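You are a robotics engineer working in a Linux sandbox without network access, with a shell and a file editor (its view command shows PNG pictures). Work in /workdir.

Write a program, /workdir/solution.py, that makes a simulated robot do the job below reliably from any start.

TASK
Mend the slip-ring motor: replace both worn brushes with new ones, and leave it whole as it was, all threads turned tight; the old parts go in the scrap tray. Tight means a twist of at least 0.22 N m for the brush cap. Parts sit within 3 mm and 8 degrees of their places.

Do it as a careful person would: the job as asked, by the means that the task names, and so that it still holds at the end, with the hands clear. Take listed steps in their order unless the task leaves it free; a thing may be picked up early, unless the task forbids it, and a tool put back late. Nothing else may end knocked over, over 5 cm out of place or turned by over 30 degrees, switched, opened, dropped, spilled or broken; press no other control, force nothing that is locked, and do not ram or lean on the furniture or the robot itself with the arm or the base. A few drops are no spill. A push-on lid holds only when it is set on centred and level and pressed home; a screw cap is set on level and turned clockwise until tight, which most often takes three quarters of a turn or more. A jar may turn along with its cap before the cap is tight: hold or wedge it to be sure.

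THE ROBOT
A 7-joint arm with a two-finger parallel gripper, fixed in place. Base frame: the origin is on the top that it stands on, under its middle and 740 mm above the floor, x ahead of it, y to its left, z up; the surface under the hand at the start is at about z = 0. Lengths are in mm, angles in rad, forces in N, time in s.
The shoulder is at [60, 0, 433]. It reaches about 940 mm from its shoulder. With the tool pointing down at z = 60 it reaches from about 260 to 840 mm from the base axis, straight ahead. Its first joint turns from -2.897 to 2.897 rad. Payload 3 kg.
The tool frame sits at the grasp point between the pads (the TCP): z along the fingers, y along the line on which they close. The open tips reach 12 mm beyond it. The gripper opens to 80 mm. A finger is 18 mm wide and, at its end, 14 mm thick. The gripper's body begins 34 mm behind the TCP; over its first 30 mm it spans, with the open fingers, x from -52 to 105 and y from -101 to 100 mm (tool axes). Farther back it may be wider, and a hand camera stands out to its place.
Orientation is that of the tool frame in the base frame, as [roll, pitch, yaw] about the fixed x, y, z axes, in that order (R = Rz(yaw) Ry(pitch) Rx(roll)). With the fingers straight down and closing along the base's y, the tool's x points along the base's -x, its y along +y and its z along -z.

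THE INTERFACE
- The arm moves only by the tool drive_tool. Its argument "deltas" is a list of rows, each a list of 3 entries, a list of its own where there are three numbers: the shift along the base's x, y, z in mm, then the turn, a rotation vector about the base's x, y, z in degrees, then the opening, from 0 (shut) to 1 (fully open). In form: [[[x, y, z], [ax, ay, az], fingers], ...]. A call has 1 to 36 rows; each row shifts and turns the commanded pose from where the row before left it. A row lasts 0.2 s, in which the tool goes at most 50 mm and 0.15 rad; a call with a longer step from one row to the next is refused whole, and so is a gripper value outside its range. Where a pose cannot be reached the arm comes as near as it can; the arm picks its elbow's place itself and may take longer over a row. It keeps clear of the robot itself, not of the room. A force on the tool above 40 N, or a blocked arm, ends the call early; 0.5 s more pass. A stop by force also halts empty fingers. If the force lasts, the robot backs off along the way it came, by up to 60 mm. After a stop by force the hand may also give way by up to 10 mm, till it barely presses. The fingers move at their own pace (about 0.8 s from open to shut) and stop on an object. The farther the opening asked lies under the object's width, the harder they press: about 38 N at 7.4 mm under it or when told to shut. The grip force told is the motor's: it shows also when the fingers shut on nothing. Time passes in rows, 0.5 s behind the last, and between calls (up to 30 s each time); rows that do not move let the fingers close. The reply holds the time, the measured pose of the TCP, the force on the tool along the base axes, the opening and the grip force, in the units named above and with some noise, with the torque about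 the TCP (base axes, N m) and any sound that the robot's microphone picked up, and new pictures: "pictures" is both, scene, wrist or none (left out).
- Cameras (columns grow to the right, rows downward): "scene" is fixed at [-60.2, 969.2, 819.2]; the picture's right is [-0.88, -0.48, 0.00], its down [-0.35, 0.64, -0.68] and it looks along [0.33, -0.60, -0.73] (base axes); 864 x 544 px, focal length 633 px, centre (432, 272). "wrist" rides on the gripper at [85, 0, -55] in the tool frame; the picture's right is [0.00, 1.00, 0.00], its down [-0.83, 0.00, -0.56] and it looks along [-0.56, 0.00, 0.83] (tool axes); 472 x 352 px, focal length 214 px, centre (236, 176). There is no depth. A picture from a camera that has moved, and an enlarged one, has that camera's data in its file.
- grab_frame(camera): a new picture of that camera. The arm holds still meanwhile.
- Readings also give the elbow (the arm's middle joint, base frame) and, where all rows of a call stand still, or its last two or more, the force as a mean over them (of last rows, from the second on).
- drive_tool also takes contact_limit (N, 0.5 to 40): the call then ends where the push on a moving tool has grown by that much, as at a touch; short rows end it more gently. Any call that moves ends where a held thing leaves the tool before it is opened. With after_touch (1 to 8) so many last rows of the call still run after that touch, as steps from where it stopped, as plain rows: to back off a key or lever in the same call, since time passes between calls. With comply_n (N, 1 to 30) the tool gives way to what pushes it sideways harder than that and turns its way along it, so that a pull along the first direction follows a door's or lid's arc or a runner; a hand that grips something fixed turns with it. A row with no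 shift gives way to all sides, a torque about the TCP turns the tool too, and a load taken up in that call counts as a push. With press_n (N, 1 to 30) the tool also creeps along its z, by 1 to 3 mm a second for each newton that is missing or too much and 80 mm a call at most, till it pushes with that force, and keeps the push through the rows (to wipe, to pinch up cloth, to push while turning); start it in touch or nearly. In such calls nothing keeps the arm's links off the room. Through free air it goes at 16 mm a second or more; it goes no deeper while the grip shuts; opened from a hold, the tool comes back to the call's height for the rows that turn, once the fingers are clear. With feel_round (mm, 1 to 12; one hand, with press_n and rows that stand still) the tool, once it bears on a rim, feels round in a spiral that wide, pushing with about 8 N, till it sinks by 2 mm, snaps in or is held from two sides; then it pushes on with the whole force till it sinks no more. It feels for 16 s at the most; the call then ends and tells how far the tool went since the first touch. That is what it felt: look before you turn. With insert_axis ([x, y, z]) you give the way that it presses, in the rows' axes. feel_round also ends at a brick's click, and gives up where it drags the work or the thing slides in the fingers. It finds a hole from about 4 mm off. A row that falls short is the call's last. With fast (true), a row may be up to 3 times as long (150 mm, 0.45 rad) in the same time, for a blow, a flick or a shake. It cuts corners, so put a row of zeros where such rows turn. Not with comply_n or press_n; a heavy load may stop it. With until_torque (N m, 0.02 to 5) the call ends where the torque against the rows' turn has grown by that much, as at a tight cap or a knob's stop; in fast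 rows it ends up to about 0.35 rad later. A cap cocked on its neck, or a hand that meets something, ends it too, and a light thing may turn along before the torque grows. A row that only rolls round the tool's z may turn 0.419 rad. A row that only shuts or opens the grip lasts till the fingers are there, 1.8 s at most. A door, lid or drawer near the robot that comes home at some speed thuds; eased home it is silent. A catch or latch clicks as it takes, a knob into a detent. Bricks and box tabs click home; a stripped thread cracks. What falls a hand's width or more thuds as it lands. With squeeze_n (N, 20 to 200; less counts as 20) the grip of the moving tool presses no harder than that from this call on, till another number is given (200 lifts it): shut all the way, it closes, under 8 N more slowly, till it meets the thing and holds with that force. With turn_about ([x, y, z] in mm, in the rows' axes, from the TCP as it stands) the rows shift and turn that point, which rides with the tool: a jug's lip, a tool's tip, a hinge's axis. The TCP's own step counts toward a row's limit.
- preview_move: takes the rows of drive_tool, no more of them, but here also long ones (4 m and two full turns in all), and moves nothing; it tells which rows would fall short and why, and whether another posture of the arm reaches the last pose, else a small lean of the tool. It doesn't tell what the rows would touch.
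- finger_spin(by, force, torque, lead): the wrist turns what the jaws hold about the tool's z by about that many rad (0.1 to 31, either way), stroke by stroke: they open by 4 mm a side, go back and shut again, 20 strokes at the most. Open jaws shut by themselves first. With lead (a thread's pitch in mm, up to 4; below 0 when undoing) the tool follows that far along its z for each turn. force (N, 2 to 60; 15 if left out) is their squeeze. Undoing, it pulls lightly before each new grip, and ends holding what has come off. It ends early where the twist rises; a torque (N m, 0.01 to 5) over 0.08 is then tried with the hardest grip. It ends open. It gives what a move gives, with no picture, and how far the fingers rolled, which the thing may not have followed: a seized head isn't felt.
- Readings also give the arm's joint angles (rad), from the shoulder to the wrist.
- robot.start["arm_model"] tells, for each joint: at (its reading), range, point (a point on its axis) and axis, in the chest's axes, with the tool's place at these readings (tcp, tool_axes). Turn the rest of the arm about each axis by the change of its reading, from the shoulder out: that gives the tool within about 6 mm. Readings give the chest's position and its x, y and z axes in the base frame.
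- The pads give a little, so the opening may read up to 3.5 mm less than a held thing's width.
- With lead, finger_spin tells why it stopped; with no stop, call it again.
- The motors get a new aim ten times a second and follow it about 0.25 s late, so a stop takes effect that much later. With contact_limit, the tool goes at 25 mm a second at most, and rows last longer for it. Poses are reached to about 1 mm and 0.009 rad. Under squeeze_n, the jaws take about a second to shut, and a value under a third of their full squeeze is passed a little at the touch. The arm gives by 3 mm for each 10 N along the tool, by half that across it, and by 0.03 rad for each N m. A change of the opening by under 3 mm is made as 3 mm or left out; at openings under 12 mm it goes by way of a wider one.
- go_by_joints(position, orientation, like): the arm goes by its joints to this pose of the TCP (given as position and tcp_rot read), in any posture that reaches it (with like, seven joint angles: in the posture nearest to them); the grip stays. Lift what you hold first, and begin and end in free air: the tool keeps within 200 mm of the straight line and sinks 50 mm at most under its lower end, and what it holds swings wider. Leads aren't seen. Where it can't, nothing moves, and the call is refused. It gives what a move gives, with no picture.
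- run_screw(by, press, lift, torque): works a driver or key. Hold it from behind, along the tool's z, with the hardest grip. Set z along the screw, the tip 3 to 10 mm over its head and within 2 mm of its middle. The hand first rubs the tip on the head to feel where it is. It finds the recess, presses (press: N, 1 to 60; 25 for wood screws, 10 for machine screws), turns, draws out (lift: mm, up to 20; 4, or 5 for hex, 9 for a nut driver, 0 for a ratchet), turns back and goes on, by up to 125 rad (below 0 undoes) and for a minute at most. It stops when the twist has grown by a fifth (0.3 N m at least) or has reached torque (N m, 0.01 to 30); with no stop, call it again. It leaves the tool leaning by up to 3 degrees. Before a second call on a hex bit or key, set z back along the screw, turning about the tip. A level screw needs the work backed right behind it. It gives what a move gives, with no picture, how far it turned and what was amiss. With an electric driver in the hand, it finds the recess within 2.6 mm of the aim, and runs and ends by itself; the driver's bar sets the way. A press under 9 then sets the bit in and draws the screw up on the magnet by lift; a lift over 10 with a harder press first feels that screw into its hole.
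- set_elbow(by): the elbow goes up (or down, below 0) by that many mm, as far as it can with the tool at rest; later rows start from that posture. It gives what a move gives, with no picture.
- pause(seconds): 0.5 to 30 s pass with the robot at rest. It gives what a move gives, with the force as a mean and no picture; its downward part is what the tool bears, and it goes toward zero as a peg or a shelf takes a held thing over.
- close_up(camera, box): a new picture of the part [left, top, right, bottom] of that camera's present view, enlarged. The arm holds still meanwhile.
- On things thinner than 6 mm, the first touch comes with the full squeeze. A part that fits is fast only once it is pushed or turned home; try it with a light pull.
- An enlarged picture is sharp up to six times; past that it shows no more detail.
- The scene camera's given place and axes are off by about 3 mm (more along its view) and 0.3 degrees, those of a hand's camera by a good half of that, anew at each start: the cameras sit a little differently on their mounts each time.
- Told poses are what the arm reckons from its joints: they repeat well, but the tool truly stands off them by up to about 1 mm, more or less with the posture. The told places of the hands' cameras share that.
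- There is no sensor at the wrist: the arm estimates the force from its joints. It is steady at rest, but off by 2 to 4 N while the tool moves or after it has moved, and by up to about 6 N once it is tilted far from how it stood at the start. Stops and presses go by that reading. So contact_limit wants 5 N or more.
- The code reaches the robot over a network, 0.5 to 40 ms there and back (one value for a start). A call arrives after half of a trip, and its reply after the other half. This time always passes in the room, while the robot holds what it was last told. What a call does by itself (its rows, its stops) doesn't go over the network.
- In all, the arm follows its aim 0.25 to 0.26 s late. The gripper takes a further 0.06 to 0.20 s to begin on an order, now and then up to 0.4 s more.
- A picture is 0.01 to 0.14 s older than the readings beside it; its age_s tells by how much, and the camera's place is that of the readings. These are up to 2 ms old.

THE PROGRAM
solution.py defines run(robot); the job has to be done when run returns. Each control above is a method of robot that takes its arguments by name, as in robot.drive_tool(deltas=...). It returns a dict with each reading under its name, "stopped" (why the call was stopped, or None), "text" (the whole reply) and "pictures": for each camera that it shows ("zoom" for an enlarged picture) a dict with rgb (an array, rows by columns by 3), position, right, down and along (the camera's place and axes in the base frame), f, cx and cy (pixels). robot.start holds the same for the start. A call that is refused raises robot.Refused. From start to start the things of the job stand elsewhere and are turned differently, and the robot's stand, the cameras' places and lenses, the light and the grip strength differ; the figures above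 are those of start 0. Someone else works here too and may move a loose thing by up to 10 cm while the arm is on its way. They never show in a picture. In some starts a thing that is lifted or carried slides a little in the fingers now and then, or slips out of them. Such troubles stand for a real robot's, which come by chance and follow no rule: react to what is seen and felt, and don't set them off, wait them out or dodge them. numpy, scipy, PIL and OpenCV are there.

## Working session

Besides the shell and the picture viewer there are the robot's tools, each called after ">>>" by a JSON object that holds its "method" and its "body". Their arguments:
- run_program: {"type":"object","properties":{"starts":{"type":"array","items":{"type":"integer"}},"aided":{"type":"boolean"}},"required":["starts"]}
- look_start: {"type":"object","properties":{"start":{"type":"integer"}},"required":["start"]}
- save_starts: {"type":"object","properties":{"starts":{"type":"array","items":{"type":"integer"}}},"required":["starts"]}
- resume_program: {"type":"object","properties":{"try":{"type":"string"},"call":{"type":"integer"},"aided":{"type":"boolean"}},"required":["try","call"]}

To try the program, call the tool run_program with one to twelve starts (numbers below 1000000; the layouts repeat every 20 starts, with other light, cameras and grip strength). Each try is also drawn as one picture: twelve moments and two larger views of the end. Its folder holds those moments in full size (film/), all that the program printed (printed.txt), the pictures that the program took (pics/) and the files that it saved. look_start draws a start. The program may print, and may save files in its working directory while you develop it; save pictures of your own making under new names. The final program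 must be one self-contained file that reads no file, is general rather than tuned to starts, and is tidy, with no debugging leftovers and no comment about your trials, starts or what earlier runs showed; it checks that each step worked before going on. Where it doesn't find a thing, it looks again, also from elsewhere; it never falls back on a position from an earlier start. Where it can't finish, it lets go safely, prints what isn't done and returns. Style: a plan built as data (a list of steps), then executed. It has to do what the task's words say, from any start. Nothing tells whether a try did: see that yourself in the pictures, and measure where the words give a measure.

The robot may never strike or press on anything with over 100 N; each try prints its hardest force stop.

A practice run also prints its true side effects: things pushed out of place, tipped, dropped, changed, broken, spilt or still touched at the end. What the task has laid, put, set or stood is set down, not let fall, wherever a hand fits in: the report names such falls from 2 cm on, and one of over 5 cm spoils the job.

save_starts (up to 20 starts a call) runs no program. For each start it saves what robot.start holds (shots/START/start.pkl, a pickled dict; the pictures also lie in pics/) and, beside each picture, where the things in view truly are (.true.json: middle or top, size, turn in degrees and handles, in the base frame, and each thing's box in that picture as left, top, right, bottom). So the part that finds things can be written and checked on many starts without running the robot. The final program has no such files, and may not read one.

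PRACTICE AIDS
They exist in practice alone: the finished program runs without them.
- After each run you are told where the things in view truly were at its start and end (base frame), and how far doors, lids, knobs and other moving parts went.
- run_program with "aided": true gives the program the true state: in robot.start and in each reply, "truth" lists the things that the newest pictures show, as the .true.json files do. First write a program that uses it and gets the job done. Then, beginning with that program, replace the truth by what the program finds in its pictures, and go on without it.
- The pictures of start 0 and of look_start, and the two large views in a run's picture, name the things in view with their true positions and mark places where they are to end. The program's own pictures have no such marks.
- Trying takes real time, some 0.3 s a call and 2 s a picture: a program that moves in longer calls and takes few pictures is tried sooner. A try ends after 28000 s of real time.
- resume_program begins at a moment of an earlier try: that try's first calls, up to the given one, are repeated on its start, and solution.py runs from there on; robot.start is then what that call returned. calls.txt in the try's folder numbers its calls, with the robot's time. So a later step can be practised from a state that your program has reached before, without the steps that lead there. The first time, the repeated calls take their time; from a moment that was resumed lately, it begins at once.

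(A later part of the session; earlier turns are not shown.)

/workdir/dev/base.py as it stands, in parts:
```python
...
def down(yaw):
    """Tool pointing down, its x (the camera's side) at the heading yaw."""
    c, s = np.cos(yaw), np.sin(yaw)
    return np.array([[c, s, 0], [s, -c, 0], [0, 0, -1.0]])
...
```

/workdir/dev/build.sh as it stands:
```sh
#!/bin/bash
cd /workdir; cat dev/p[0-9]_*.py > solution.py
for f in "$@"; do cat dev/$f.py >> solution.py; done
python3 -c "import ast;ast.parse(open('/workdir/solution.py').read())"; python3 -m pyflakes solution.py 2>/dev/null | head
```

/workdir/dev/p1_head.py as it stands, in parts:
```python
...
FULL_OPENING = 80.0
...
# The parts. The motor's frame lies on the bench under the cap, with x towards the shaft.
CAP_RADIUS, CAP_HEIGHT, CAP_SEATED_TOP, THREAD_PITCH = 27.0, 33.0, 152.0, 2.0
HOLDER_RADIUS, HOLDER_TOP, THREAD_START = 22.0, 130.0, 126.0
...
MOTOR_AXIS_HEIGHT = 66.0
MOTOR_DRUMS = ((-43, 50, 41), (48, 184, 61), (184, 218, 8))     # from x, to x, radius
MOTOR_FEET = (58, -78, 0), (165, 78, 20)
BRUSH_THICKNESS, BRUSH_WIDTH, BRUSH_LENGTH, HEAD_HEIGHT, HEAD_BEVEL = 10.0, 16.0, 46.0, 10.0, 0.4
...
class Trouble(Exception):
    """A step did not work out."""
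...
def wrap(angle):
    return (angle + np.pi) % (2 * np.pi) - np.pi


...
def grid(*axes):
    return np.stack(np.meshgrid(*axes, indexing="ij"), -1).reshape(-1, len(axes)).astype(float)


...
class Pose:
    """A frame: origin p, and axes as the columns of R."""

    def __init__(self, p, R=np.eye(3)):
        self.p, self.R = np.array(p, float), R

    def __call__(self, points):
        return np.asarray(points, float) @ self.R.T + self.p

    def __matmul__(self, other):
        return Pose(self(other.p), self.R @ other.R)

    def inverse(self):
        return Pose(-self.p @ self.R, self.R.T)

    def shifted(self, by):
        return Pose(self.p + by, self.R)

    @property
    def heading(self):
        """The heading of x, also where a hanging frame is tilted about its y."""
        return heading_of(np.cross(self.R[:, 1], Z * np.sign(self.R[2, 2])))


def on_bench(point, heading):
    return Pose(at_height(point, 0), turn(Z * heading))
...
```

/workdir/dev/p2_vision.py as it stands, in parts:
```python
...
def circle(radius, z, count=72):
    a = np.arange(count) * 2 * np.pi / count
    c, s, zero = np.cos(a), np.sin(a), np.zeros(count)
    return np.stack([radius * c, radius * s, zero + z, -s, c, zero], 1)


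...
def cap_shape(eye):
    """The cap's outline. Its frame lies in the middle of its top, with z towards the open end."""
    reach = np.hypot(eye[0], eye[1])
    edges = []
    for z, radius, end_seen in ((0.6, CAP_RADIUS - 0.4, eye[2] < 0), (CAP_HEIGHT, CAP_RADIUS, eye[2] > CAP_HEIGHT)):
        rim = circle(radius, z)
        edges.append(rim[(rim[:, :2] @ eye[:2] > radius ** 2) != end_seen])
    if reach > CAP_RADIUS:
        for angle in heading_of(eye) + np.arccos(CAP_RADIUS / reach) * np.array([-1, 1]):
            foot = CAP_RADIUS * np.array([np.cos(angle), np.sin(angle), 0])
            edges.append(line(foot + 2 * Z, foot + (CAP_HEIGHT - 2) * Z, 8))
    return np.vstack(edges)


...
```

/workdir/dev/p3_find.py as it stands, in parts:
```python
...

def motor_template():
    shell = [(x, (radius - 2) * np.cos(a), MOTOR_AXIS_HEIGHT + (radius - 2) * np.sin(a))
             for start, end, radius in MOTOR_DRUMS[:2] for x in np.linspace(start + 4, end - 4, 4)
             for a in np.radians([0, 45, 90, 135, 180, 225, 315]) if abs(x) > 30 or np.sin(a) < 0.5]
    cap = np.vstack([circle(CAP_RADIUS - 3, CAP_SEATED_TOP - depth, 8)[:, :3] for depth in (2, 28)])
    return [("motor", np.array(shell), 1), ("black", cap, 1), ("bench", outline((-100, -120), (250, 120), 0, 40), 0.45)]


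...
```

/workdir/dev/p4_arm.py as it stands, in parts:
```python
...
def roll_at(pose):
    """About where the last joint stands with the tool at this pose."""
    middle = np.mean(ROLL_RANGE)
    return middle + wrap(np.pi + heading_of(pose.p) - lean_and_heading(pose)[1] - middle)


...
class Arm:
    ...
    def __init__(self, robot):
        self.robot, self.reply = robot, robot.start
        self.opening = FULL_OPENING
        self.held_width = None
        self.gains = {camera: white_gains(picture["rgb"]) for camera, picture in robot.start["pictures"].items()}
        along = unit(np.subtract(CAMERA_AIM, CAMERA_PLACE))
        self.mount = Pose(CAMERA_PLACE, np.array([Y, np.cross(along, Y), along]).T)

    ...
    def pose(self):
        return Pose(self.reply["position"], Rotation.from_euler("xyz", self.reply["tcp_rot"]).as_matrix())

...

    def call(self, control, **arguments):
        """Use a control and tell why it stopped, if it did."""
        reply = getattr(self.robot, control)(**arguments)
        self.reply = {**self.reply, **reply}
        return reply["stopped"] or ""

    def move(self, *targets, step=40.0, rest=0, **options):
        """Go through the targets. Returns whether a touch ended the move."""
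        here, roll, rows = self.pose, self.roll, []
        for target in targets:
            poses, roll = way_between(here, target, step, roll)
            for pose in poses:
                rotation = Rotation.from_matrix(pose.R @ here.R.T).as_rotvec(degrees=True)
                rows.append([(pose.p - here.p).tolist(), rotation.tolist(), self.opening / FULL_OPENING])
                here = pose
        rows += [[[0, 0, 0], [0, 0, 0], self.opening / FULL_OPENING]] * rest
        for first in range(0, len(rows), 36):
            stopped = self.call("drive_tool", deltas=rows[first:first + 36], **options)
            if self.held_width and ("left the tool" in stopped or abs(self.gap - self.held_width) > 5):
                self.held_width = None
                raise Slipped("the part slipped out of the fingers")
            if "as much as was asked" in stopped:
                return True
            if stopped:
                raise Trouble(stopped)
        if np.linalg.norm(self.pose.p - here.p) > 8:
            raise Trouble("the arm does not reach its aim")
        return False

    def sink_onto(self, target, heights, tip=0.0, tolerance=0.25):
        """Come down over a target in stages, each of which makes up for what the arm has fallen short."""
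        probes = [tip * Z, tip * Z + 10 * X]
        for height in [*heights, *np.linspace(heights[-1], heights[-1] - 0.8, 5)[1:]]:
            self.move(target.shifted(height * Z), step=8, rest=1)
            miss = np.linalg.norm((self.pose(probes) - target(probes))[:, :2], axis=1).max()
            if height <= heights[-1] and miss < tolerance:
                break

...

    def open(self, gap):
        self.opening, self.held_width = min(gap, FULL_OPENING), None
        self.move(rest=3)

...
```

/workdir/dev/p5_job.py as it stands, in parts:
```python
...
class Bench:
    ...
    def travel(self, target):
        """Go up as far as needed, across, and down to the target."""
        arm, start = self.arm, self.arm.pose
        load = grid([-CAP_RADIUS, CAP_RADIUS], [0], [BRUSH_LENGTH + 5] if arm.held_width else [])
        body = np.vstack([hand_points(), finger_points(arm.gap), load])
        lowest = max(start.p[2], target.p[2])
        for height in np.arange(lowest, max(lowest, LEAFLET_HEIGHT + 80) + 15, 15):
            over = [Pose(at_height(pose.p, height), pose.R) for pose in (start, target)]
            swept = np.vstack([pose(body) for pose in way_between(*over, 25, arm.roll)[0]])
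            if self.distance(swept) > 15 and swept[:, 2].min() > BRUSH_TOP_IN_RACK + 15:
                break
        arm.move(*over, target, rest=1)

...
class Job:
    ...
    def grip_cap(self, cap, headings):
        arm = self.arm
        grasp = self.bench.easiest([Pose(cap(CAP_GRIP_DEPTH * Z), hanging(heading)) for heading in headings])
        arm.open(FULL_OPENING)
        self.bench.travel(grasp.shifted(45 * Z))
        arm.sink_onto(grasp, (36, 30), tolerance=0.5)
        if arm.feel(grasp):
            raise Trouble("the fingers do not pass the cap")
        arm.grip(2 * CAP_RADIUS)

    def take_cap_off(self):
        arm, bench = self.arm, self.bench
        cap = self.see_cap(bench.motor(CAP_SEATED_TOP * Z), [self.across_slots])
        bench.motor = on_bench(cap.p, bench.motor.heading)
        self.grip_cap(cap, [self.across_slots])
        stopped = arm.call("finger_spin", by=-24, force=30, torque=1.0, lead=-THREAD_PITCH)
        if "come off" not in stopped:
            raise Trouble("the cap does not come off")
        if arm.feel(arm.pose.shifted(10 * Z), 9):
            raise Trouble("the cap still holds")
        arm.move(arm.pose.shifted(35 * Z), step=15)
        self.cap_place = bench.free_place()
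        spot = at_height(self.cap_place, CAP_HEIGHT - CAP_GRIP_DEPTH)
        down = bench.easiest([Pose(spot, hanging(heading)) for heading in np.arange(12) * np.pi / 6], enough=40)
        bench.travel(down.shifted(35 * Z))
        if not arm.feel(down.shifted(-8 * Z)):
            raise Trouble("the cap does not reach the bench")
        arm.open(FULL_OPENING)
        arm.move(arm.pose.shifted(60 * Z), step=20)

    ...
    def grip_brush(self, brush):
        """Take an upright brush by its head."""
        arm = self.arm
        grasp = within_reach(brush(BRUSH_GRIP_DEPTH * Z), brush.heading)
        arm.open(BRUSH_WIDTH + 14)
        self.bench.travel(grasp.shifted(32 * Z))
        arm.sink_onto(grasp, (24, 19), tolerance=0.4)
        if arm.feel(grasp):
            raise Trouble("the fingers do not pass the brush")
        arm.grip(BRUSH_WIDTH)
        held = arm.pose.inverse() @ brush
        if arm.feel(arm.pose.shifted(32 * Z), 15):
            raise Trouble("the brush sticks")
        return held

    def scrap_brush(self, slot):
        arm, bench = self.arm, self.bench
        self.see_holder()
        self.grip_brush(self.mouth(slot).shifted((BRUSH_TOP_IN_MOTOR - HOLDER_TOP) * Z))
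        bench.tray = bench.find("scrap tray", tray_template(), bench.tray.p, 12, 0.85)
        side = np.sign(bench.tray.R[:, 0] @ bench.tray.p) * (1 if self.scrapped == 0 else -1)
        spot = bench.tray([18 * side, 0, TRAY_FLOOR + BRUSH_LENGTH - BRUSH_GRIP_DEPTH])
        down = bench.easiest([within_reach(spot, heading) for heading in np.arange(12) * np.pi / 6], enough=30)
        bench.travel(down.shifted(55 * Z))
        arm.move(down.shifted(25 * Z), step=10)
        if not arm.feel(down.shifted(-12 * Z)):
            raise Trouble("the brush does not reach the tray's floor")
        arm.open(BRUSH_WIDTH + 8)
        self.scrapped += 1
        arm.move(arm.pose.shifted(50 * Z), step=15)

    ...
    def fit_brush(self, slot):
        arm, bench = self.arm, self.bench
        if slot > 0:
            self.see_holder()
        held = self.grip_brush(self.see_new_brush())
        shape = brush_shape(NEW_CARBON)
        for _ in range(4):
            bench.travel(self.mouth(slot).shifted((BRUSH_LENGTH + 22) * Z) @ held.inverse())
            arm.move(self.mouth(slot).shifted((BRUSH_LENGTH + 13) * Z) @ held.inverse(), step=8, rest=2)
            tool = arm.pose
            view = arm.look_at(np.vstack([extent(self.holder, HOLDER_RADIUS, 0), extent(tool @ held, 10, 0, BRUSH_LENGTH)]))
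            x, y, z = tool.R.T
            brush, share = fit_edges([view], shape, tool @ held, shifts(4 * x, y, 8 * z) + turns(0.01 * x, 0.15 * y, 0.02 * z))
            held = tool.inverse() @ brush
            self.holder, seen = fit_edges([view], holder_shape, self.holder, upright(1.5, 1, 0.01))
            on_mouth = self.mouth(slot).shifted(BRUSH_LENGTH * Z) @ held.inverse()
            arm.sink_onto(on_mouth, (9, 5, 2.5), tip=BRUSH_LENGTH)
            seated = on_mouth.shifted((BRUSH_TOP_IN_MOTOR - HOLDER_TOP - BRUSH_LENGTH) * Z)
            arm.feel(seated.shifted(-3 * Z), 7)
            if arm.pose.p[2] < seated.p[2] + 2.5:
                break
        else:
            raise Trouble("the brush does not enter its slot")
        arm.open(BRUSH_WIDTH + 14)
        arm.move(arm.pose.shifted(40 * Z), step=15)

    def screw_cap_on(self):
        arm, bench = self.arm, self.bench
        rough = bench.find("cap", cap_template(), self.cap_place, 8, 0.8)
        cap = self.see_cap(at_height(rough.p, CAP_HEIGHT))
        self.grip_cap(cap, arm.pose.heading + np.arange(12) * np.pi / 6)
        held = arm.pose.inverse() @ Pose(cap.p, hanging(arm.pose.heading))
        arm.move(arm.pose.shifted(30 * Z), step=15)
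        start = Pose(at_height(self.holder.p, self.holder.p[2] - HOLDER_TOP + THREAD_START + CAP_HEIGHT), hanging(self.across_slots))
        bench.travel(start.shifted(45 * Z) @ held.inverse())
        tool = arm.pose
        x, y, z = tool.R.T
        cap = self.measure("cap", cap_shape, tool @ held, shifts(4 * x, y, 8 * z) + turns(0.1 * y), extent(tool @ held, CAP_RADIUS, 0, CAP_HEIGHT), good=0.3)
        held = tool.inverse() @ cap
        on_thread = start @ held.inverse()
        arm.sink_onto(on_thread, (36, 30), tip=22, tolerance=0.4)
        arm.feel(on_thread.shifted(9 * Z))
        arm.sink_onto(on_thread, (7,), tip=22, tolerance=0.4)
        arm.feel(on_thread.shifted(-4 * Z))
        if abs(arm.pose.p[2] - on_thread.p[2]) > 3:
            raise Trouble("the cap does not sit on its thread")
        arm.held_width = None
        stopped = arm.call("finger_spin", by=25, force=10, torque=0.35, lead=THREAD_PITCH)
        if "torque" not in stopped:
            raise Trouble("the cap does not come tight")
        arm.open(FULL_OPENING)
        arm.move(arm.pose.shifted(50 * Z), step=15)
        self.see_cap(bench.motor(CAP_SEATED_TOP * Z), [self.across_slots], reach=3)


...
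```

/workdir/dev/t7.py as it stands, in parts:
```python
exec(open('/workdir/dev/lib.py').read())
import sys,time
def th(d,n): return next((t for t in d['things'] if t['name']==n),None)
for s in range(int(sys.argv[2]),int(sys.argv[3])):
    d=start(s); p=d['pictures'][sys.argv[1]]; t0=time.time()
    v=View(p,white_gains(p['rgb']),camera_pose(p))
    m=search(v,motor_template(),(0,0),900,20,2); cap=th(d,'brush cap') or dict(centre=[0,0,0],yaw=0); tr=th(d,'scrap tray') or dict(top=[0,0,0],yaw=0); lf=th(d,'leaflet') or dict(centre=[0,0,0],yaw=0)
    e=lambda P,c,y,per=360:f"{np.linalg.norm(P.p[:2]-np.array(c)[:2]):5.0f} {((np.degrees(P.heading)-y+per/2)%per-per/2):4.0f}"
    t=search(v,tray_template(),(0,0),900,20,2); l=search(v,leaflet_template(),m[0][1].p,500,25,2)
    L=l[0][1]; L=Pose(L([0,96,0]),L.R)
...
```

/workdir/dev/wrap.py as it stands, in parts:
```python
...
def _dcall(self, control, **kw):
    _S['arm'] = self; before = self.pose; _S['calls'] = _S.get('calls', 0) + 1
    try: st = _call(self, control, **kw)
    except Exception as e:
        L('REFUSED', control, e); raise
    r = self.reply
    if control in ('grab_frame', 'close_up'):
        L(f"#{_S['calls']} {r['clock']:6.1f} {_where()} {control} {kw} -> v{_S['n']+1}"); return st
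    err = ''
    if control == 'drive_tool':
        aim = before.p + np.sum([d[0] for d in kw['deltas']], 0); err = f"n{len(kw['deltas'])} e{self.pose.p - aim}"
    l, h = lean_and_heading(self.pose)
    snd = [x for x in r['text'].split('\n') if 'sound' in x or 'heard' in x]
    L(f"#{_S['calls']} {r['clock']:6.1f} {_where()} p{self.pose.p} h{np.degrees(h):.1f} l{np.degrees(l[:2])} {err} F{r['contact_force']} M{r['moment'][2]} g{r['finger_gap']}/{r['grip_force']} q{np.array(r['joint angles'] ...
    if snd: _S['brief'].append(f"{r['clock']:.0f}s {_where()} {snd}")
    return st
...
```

View /workdir/pics/a.png

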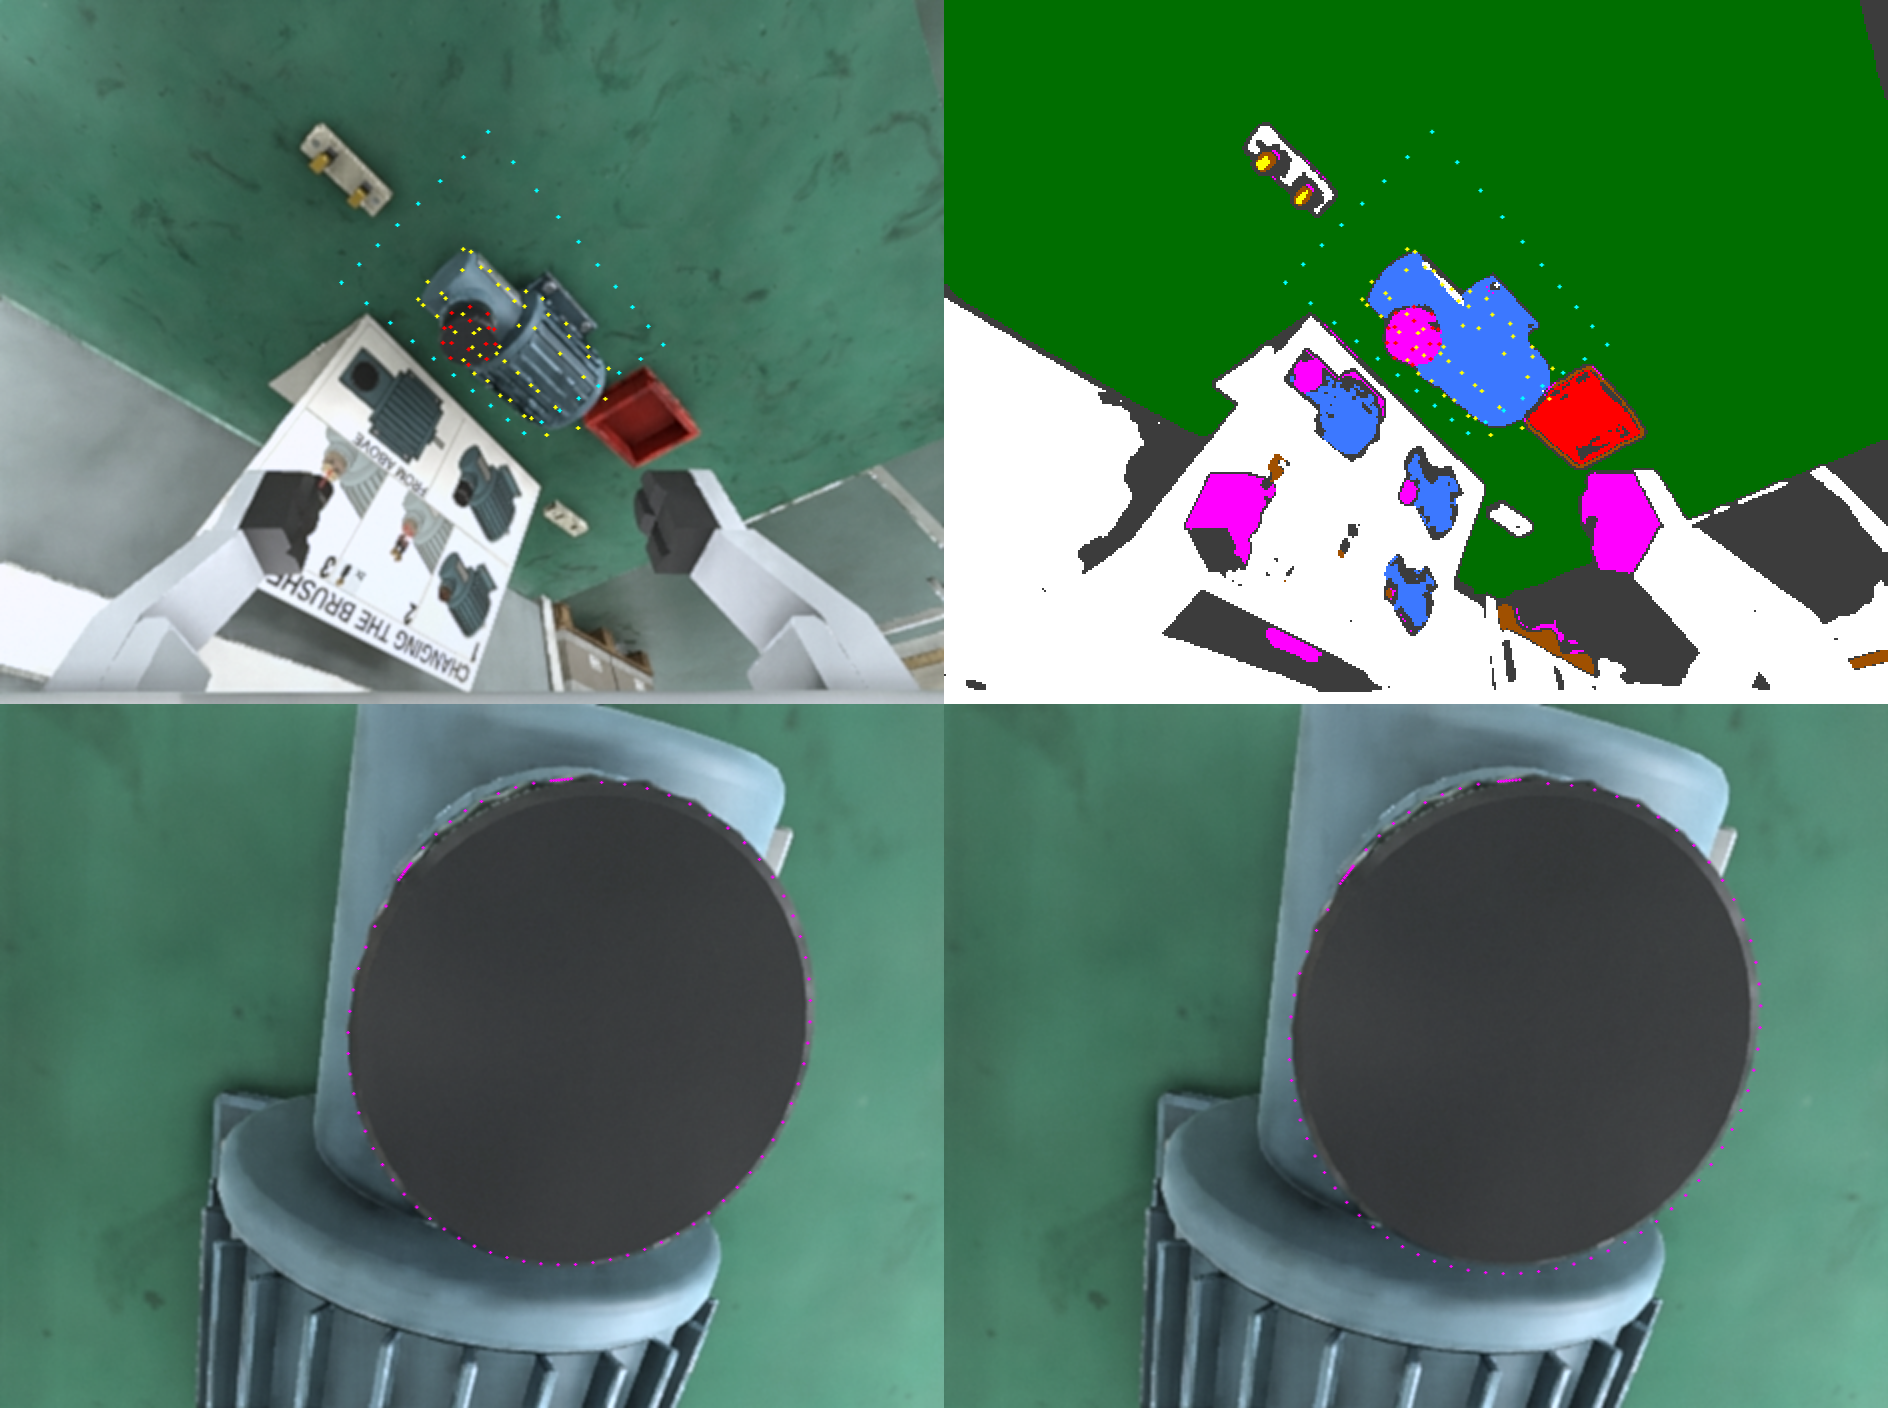

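```bash
cd /workdir; python3 - <<'EOF'
def sub(f,*pairs):
    s=open(f).read()
    for a,b in pairs:
        assert a in s,(f,a); s=s.replace(a,b)
    open(f,'w').write(s)
def between(f,a,b,new):
    s=open(f).read(); i=s.index(a); j=s.index(b,i); open(f,'w').write(s[:i]+new+s[j:])
open('dev/ed.py','w').write('''def sub(f,*pairs):
    s=open(f).read()
    for a,b in pairs:
        assert a in s,(f,a); s=s.replace(a,b)
    open(f,'w').write(s)
def between(f,a,b,new):
    s=open(f).read(); i=s.index(a); j=s.index(b,i) if b else len(s); open(f,'w').write(s[:i]+new+s[j:])
P1,P2,P3,P4,P5=['/workdir/dev/'+n+'.py' for n in ('p1_head','p2_vision','p3_find','p4_arm','p5_job')]
''')
exec(open('dev/ed.py').read())
sub(P2,("for z, radius, end_seen in ((0.6, CAP_RADIUS - 0.4, eye[2] < 0), (CAP_HEIGHT, CAP_RADIUS, eye[2] > CAP_HEIGHT)):\n        rim = circle(radius, z)\n        edges.append(rim[(rim[:, :2] @ eye[:2] > radius ** 2) != end_seen])",
 "for z, end_seen in ((CAP_CHAMFER, eye[2] < 0), (CAP_HEIGHT, eye[2] > CAP_HEIGHT)):\n        rim = circle(CAP_RADIUS, z)\n        edges.append(rim[(rim[:, :2] @ eye[:2] > CAP_RADIUS ** 2) != end_seen])"))
sub(P1,("CAP_RADIUS, CAP_HEIGHT, CAP_SEATED_TOP, THREAD_PITCH = 27.0, 33.0, 152.0, 2.0","CAP_RADIUS, CAP_HEIGHT, CAP_CHAMFER, CAP_SEATED_TOP, THREAD_PITCH = 27.0, 33.0, 2.0, 152.0, 2.0"))
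between(P3,'def motor_template','    cap = np.vstack','''def motor_template():
    shell = [(x, (radius - 3) * np.cos(a), MOTOR_AXIS_HEIGHT + (radius - 3) * np.sin(a))
             for start, end, radius in MOTOR_DRUMS[:2] for x in np.linspace(start + 12, end - 16, 4)
             for a in np.radians([0, 45, 90, 135, 180, 225, 315]) if abs(x) > 30 or np.sin(a) < 0.5]
    shell += list(grid(np.linspace(MOTOR_FEET[0][0] + 5, MOTOR_FEET[1][0] - 5, 4), [-72, 72], [6]))
''')
between(P4,'    @property\n    def roll','    def call','''    @property
    def roll(self):
        """What roll_at tells of the present pose, in the winding that the last joint is really in."""
        joint = self.reply["joint angles"][6]
        return joint + wrap(roll_at(self.pose) - joint)

''')
sub(P4,("        self.opening = FULL_OPENING\n","        self.aim, self.opening = self.pose, FULL_OPENING\n"),
 ("here, roll, rows = self.pose, self.roll, []","here, roll, rows = self.aim, self.roll, []"),
 ('''**options)
            if self.held_width and''','''**options)
            self.aim = self.pose if stopped else here
            if self.held_width and'''),
 ('''            raise Trouble("the arm does not reach its aim")''','''            self.aim = self.pose
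            raise Trouble("the arm does not reach its aim")'''))
between(P4,'    def sink_onto','    def open','''    def shift(self, by, step=15.0, **options):
        return self.move(self.aim.shifted(by), step=step, **options)

    def feel(self, rise, force=6.0):
        """Go slowly up or down so far or till a touch. Returns whether it was a touch."""
        return self.shift(rise * Z, step=3.0, contact_limit=force)

    def align(self, target, tip=0.0):
        """Go to a pose close by and bring a point so far along the tool as near its aim as the arm's steps allow."""
        self.move(target, step=10, rest=1)
        for tolerance in np.arange(0.35, 0.9, 0.07):
            miss = target(tip * Z) - self.pose(tip * Z)
            if np.linalg.norm(miss[:2]) < tolerance:
                break
            self.shift(0.6 * miss, rest=1)

    def spin(self, by, **options):
        """Turn what lies between the fingers until the wrist stops by itself. Returns why, and how far it rolled."""
        rolled, stopped = 0.0, ""
        while not stopped and abs(by - rolled) > 0.5:
            stopped = self.call("finger_spin", by=by - rolled, lead=np.sign(by) * THREAD_PITCH, **options)
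            rolled += np.sign(by) * max(abs(self.reply["fingers rolled"]), 0.5)
        self.aim = self.pose
        if "still held" not in stopped:
            self.opening, self.held_width = self.gap, None
        return stopped, abs(rolled)

''')
sub(P5,('''        arm.sink_onto(grasp, (36, 30), tolerance=0.5)
        if arm.feel(grasp):''','''        arm.align(grasp.shifted(30 * Z))
        if arm.feel(-30):'''),
 ('''        stopped = arm.call("finger_spin", by=-24, force=30, torque=1.0, lead=-THREAD_PITCH)''','''        stopped, _ = arm.spin(-26, force=30, torque=1.0)'''),
 ("arm.feel(arm.pose.shifted(10 * Z), 9)","arm.feel(10, 9)"),
 ("arm.move(arm.pose.shifted(35 * Z), step=15)","arm.shift(35 * Z)"),
 ("arm.feel(down.shifted(-8 * Z))","arm.feel(-43)"),
 ("arm.move(arm.pose.shifted(60 * Z), step=20)","arm.shift(60 * Z)"),
 ('''        arm.sink_onto(grasp, (24, 19), tolerance=0.4)
        if arm.feel(grasp):''','''        arm.align(grasp.shifted(20 * Z))
        if arm.feel(-20):'''),
 ("arm.feel(arm.pose.shifted(32 * Z), 15)","arm.feel(32, 15)"),
 ("arm.feel(down.shifted(-12 * Z))","arm.feel(-37)"),
 ("arm.move(arm.pose.shifted(50 * Z), step=15)","arm.shift(50 * Z)"),
 ("arm.move(arm.pose.shifted(40 * Z), step=15)","arm.shift(40 * Z)"),
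 ("arm.move(arm.pose.shifted(30 * Z), step=15)","arm.shift(30 * Z)"),
 ("arm.sink_onto(on_mouth, (9, 5, 2.5), tip=BRUSH_LENGTH)","arm.align(on_mouth.shifted(3 * Z), tip=BRUSH_LENGTH)"),
 ("arm.feel(seated.shifted(-3 * Z), 7)","arm.feel(seated.p[2] - 4 - arm.pose.p[2], 9)"),
 ('''        arm.sink_onto(on_thread, (36, 30), tip=22, tolerance=0.4)
        arm.feel(on_thread.shifted(9 * Z))
        arm.sink_onto(on_thread, (7,), tip=22, tolerance=0.4)
        arm.feel(on_thread.shifted(-4 * Z))
''','''        arm.align(on_thread.shifted(28 * Z), tip=22)
        arm.feel(-32)
'''),
 ('''        arm.held_width = None
        stopped = arm.call("finger_spin", by=25, force=10, torque=0.35, lead=THREAD_PITCH)''','''        stopped, rolled = arm.spin(28, force=10, torque=0.35)'''),
 ("arm, start = self.arm, self.arm.pose","arm, start = self.arm, self.arm.aim"))
sub('dev/wrap.py',("before = self.pose;","before = self.aim;"))
EOF
python3 dev/t7.py scene 0 60 > /tmp/o.txt; awk '{print $6}' /tmp/o.txt | xargs; awk '{print $3}' /tmp/o.txt | xargs;awk '{print $4}' /tmp/o.txt | xargs; dev/build.sh wrap
```

```text
0 4 0 0 0 2 -6 2 3 -0 2 4 -0 2 -1 -0 1 4 -4 -0 17 2 3 7 1 -1 2 -3 3 -1 -1 3 1 18 -8 -78 4 -2 2 -2 -0 -43 9 0 -5 0 1 0 4 -1 13 1 -2 4 -1 -1 12 2 1 2
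0.91 0.87 0.91 0.90 0.92 0.84 0.90 0.85 0.85 0.79 0.87 0.91 0.94 0.88 0.82 0.91 0.93 0.84 0.89 0.89 0.89 0.90 0.84 0.82 0.92 0.93 0.89 0.91 0.85 0.88 0.89 0.93 0.92 0.88 0.81 0.84 0.86 0.91 0.93 0.75 0.89 0.47 0.89 0.91 0.89 0.90 0.90 0.86 0.92 0.91 0.83 0.95 0.91 0.91 0.90 0.91 0.90 0.86 0.86 0.95
0.69 0.53 0.68 0.60 0.66 0.60 0.63 0.57 0.67 0.51 0.63 0.65 0.62 0.54 0.59 0.63 0.62 0.46 0.65 0.67 0.74 0.57 0.63 0.60 0.74 0.62 0.60 0.71 0.72 0.64 0.61 0.64 0.67 0.58 0.39 0.70 0.72 0.62 0.65 0.50 0.70 0.41 0.69 0.67 0.73 0.65 0.78 0.70 0.67 0.71 0.59 0.66 0.65 0.55 0.53 0.64 0.71 0.61 0.62 0.69
```

>>> {"method": "run_program", "body": {"starts": [2], "aided": true}}

```text
start 2: the program ran to its end; ended at 208 s after 88 calls; force stops 0; side effects: none; picture: runs/018_start2/film.png
truly, at the start (base frame, mm): new brush middle [370.0, 232.0, 27.0], turned -90.0 degrees; new brush middle [370.0, 188.0, 27.0], turned -90.0 degrees; brush cap middle [360.0, 380.0, 135.0], turned -90.0 degrees; scrap tray top [330.0, 710.0, 6.0], turned -90.0 degrees
truly, at the end (base frame, mm): new brush middle [370.0, 232.0, 27.0], turned -90.0 degrees; new brush middle [360.0, 390.0, 125.0], turned -90.0 degrees; brush cap middle [199.0, 350.0, 17.0], turned -154.0 degrees; worn brush middle [334.0, 695.0, 29.0], turned 60.0 degrees; worn brush middle [323.0, 722.0, 11.0], turned -131.0 degrees; scrap tray top [330.0, 711.0, 6.0], turned -90.0 degrees; leaflet middle [610.0, 528.0, 133.0], turned -97.0 degrees
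Not done: fit the second new brush: there is no room for the hand
208s #88 fit_brush/see_new_brush/easiest: there is no room for the hand
```

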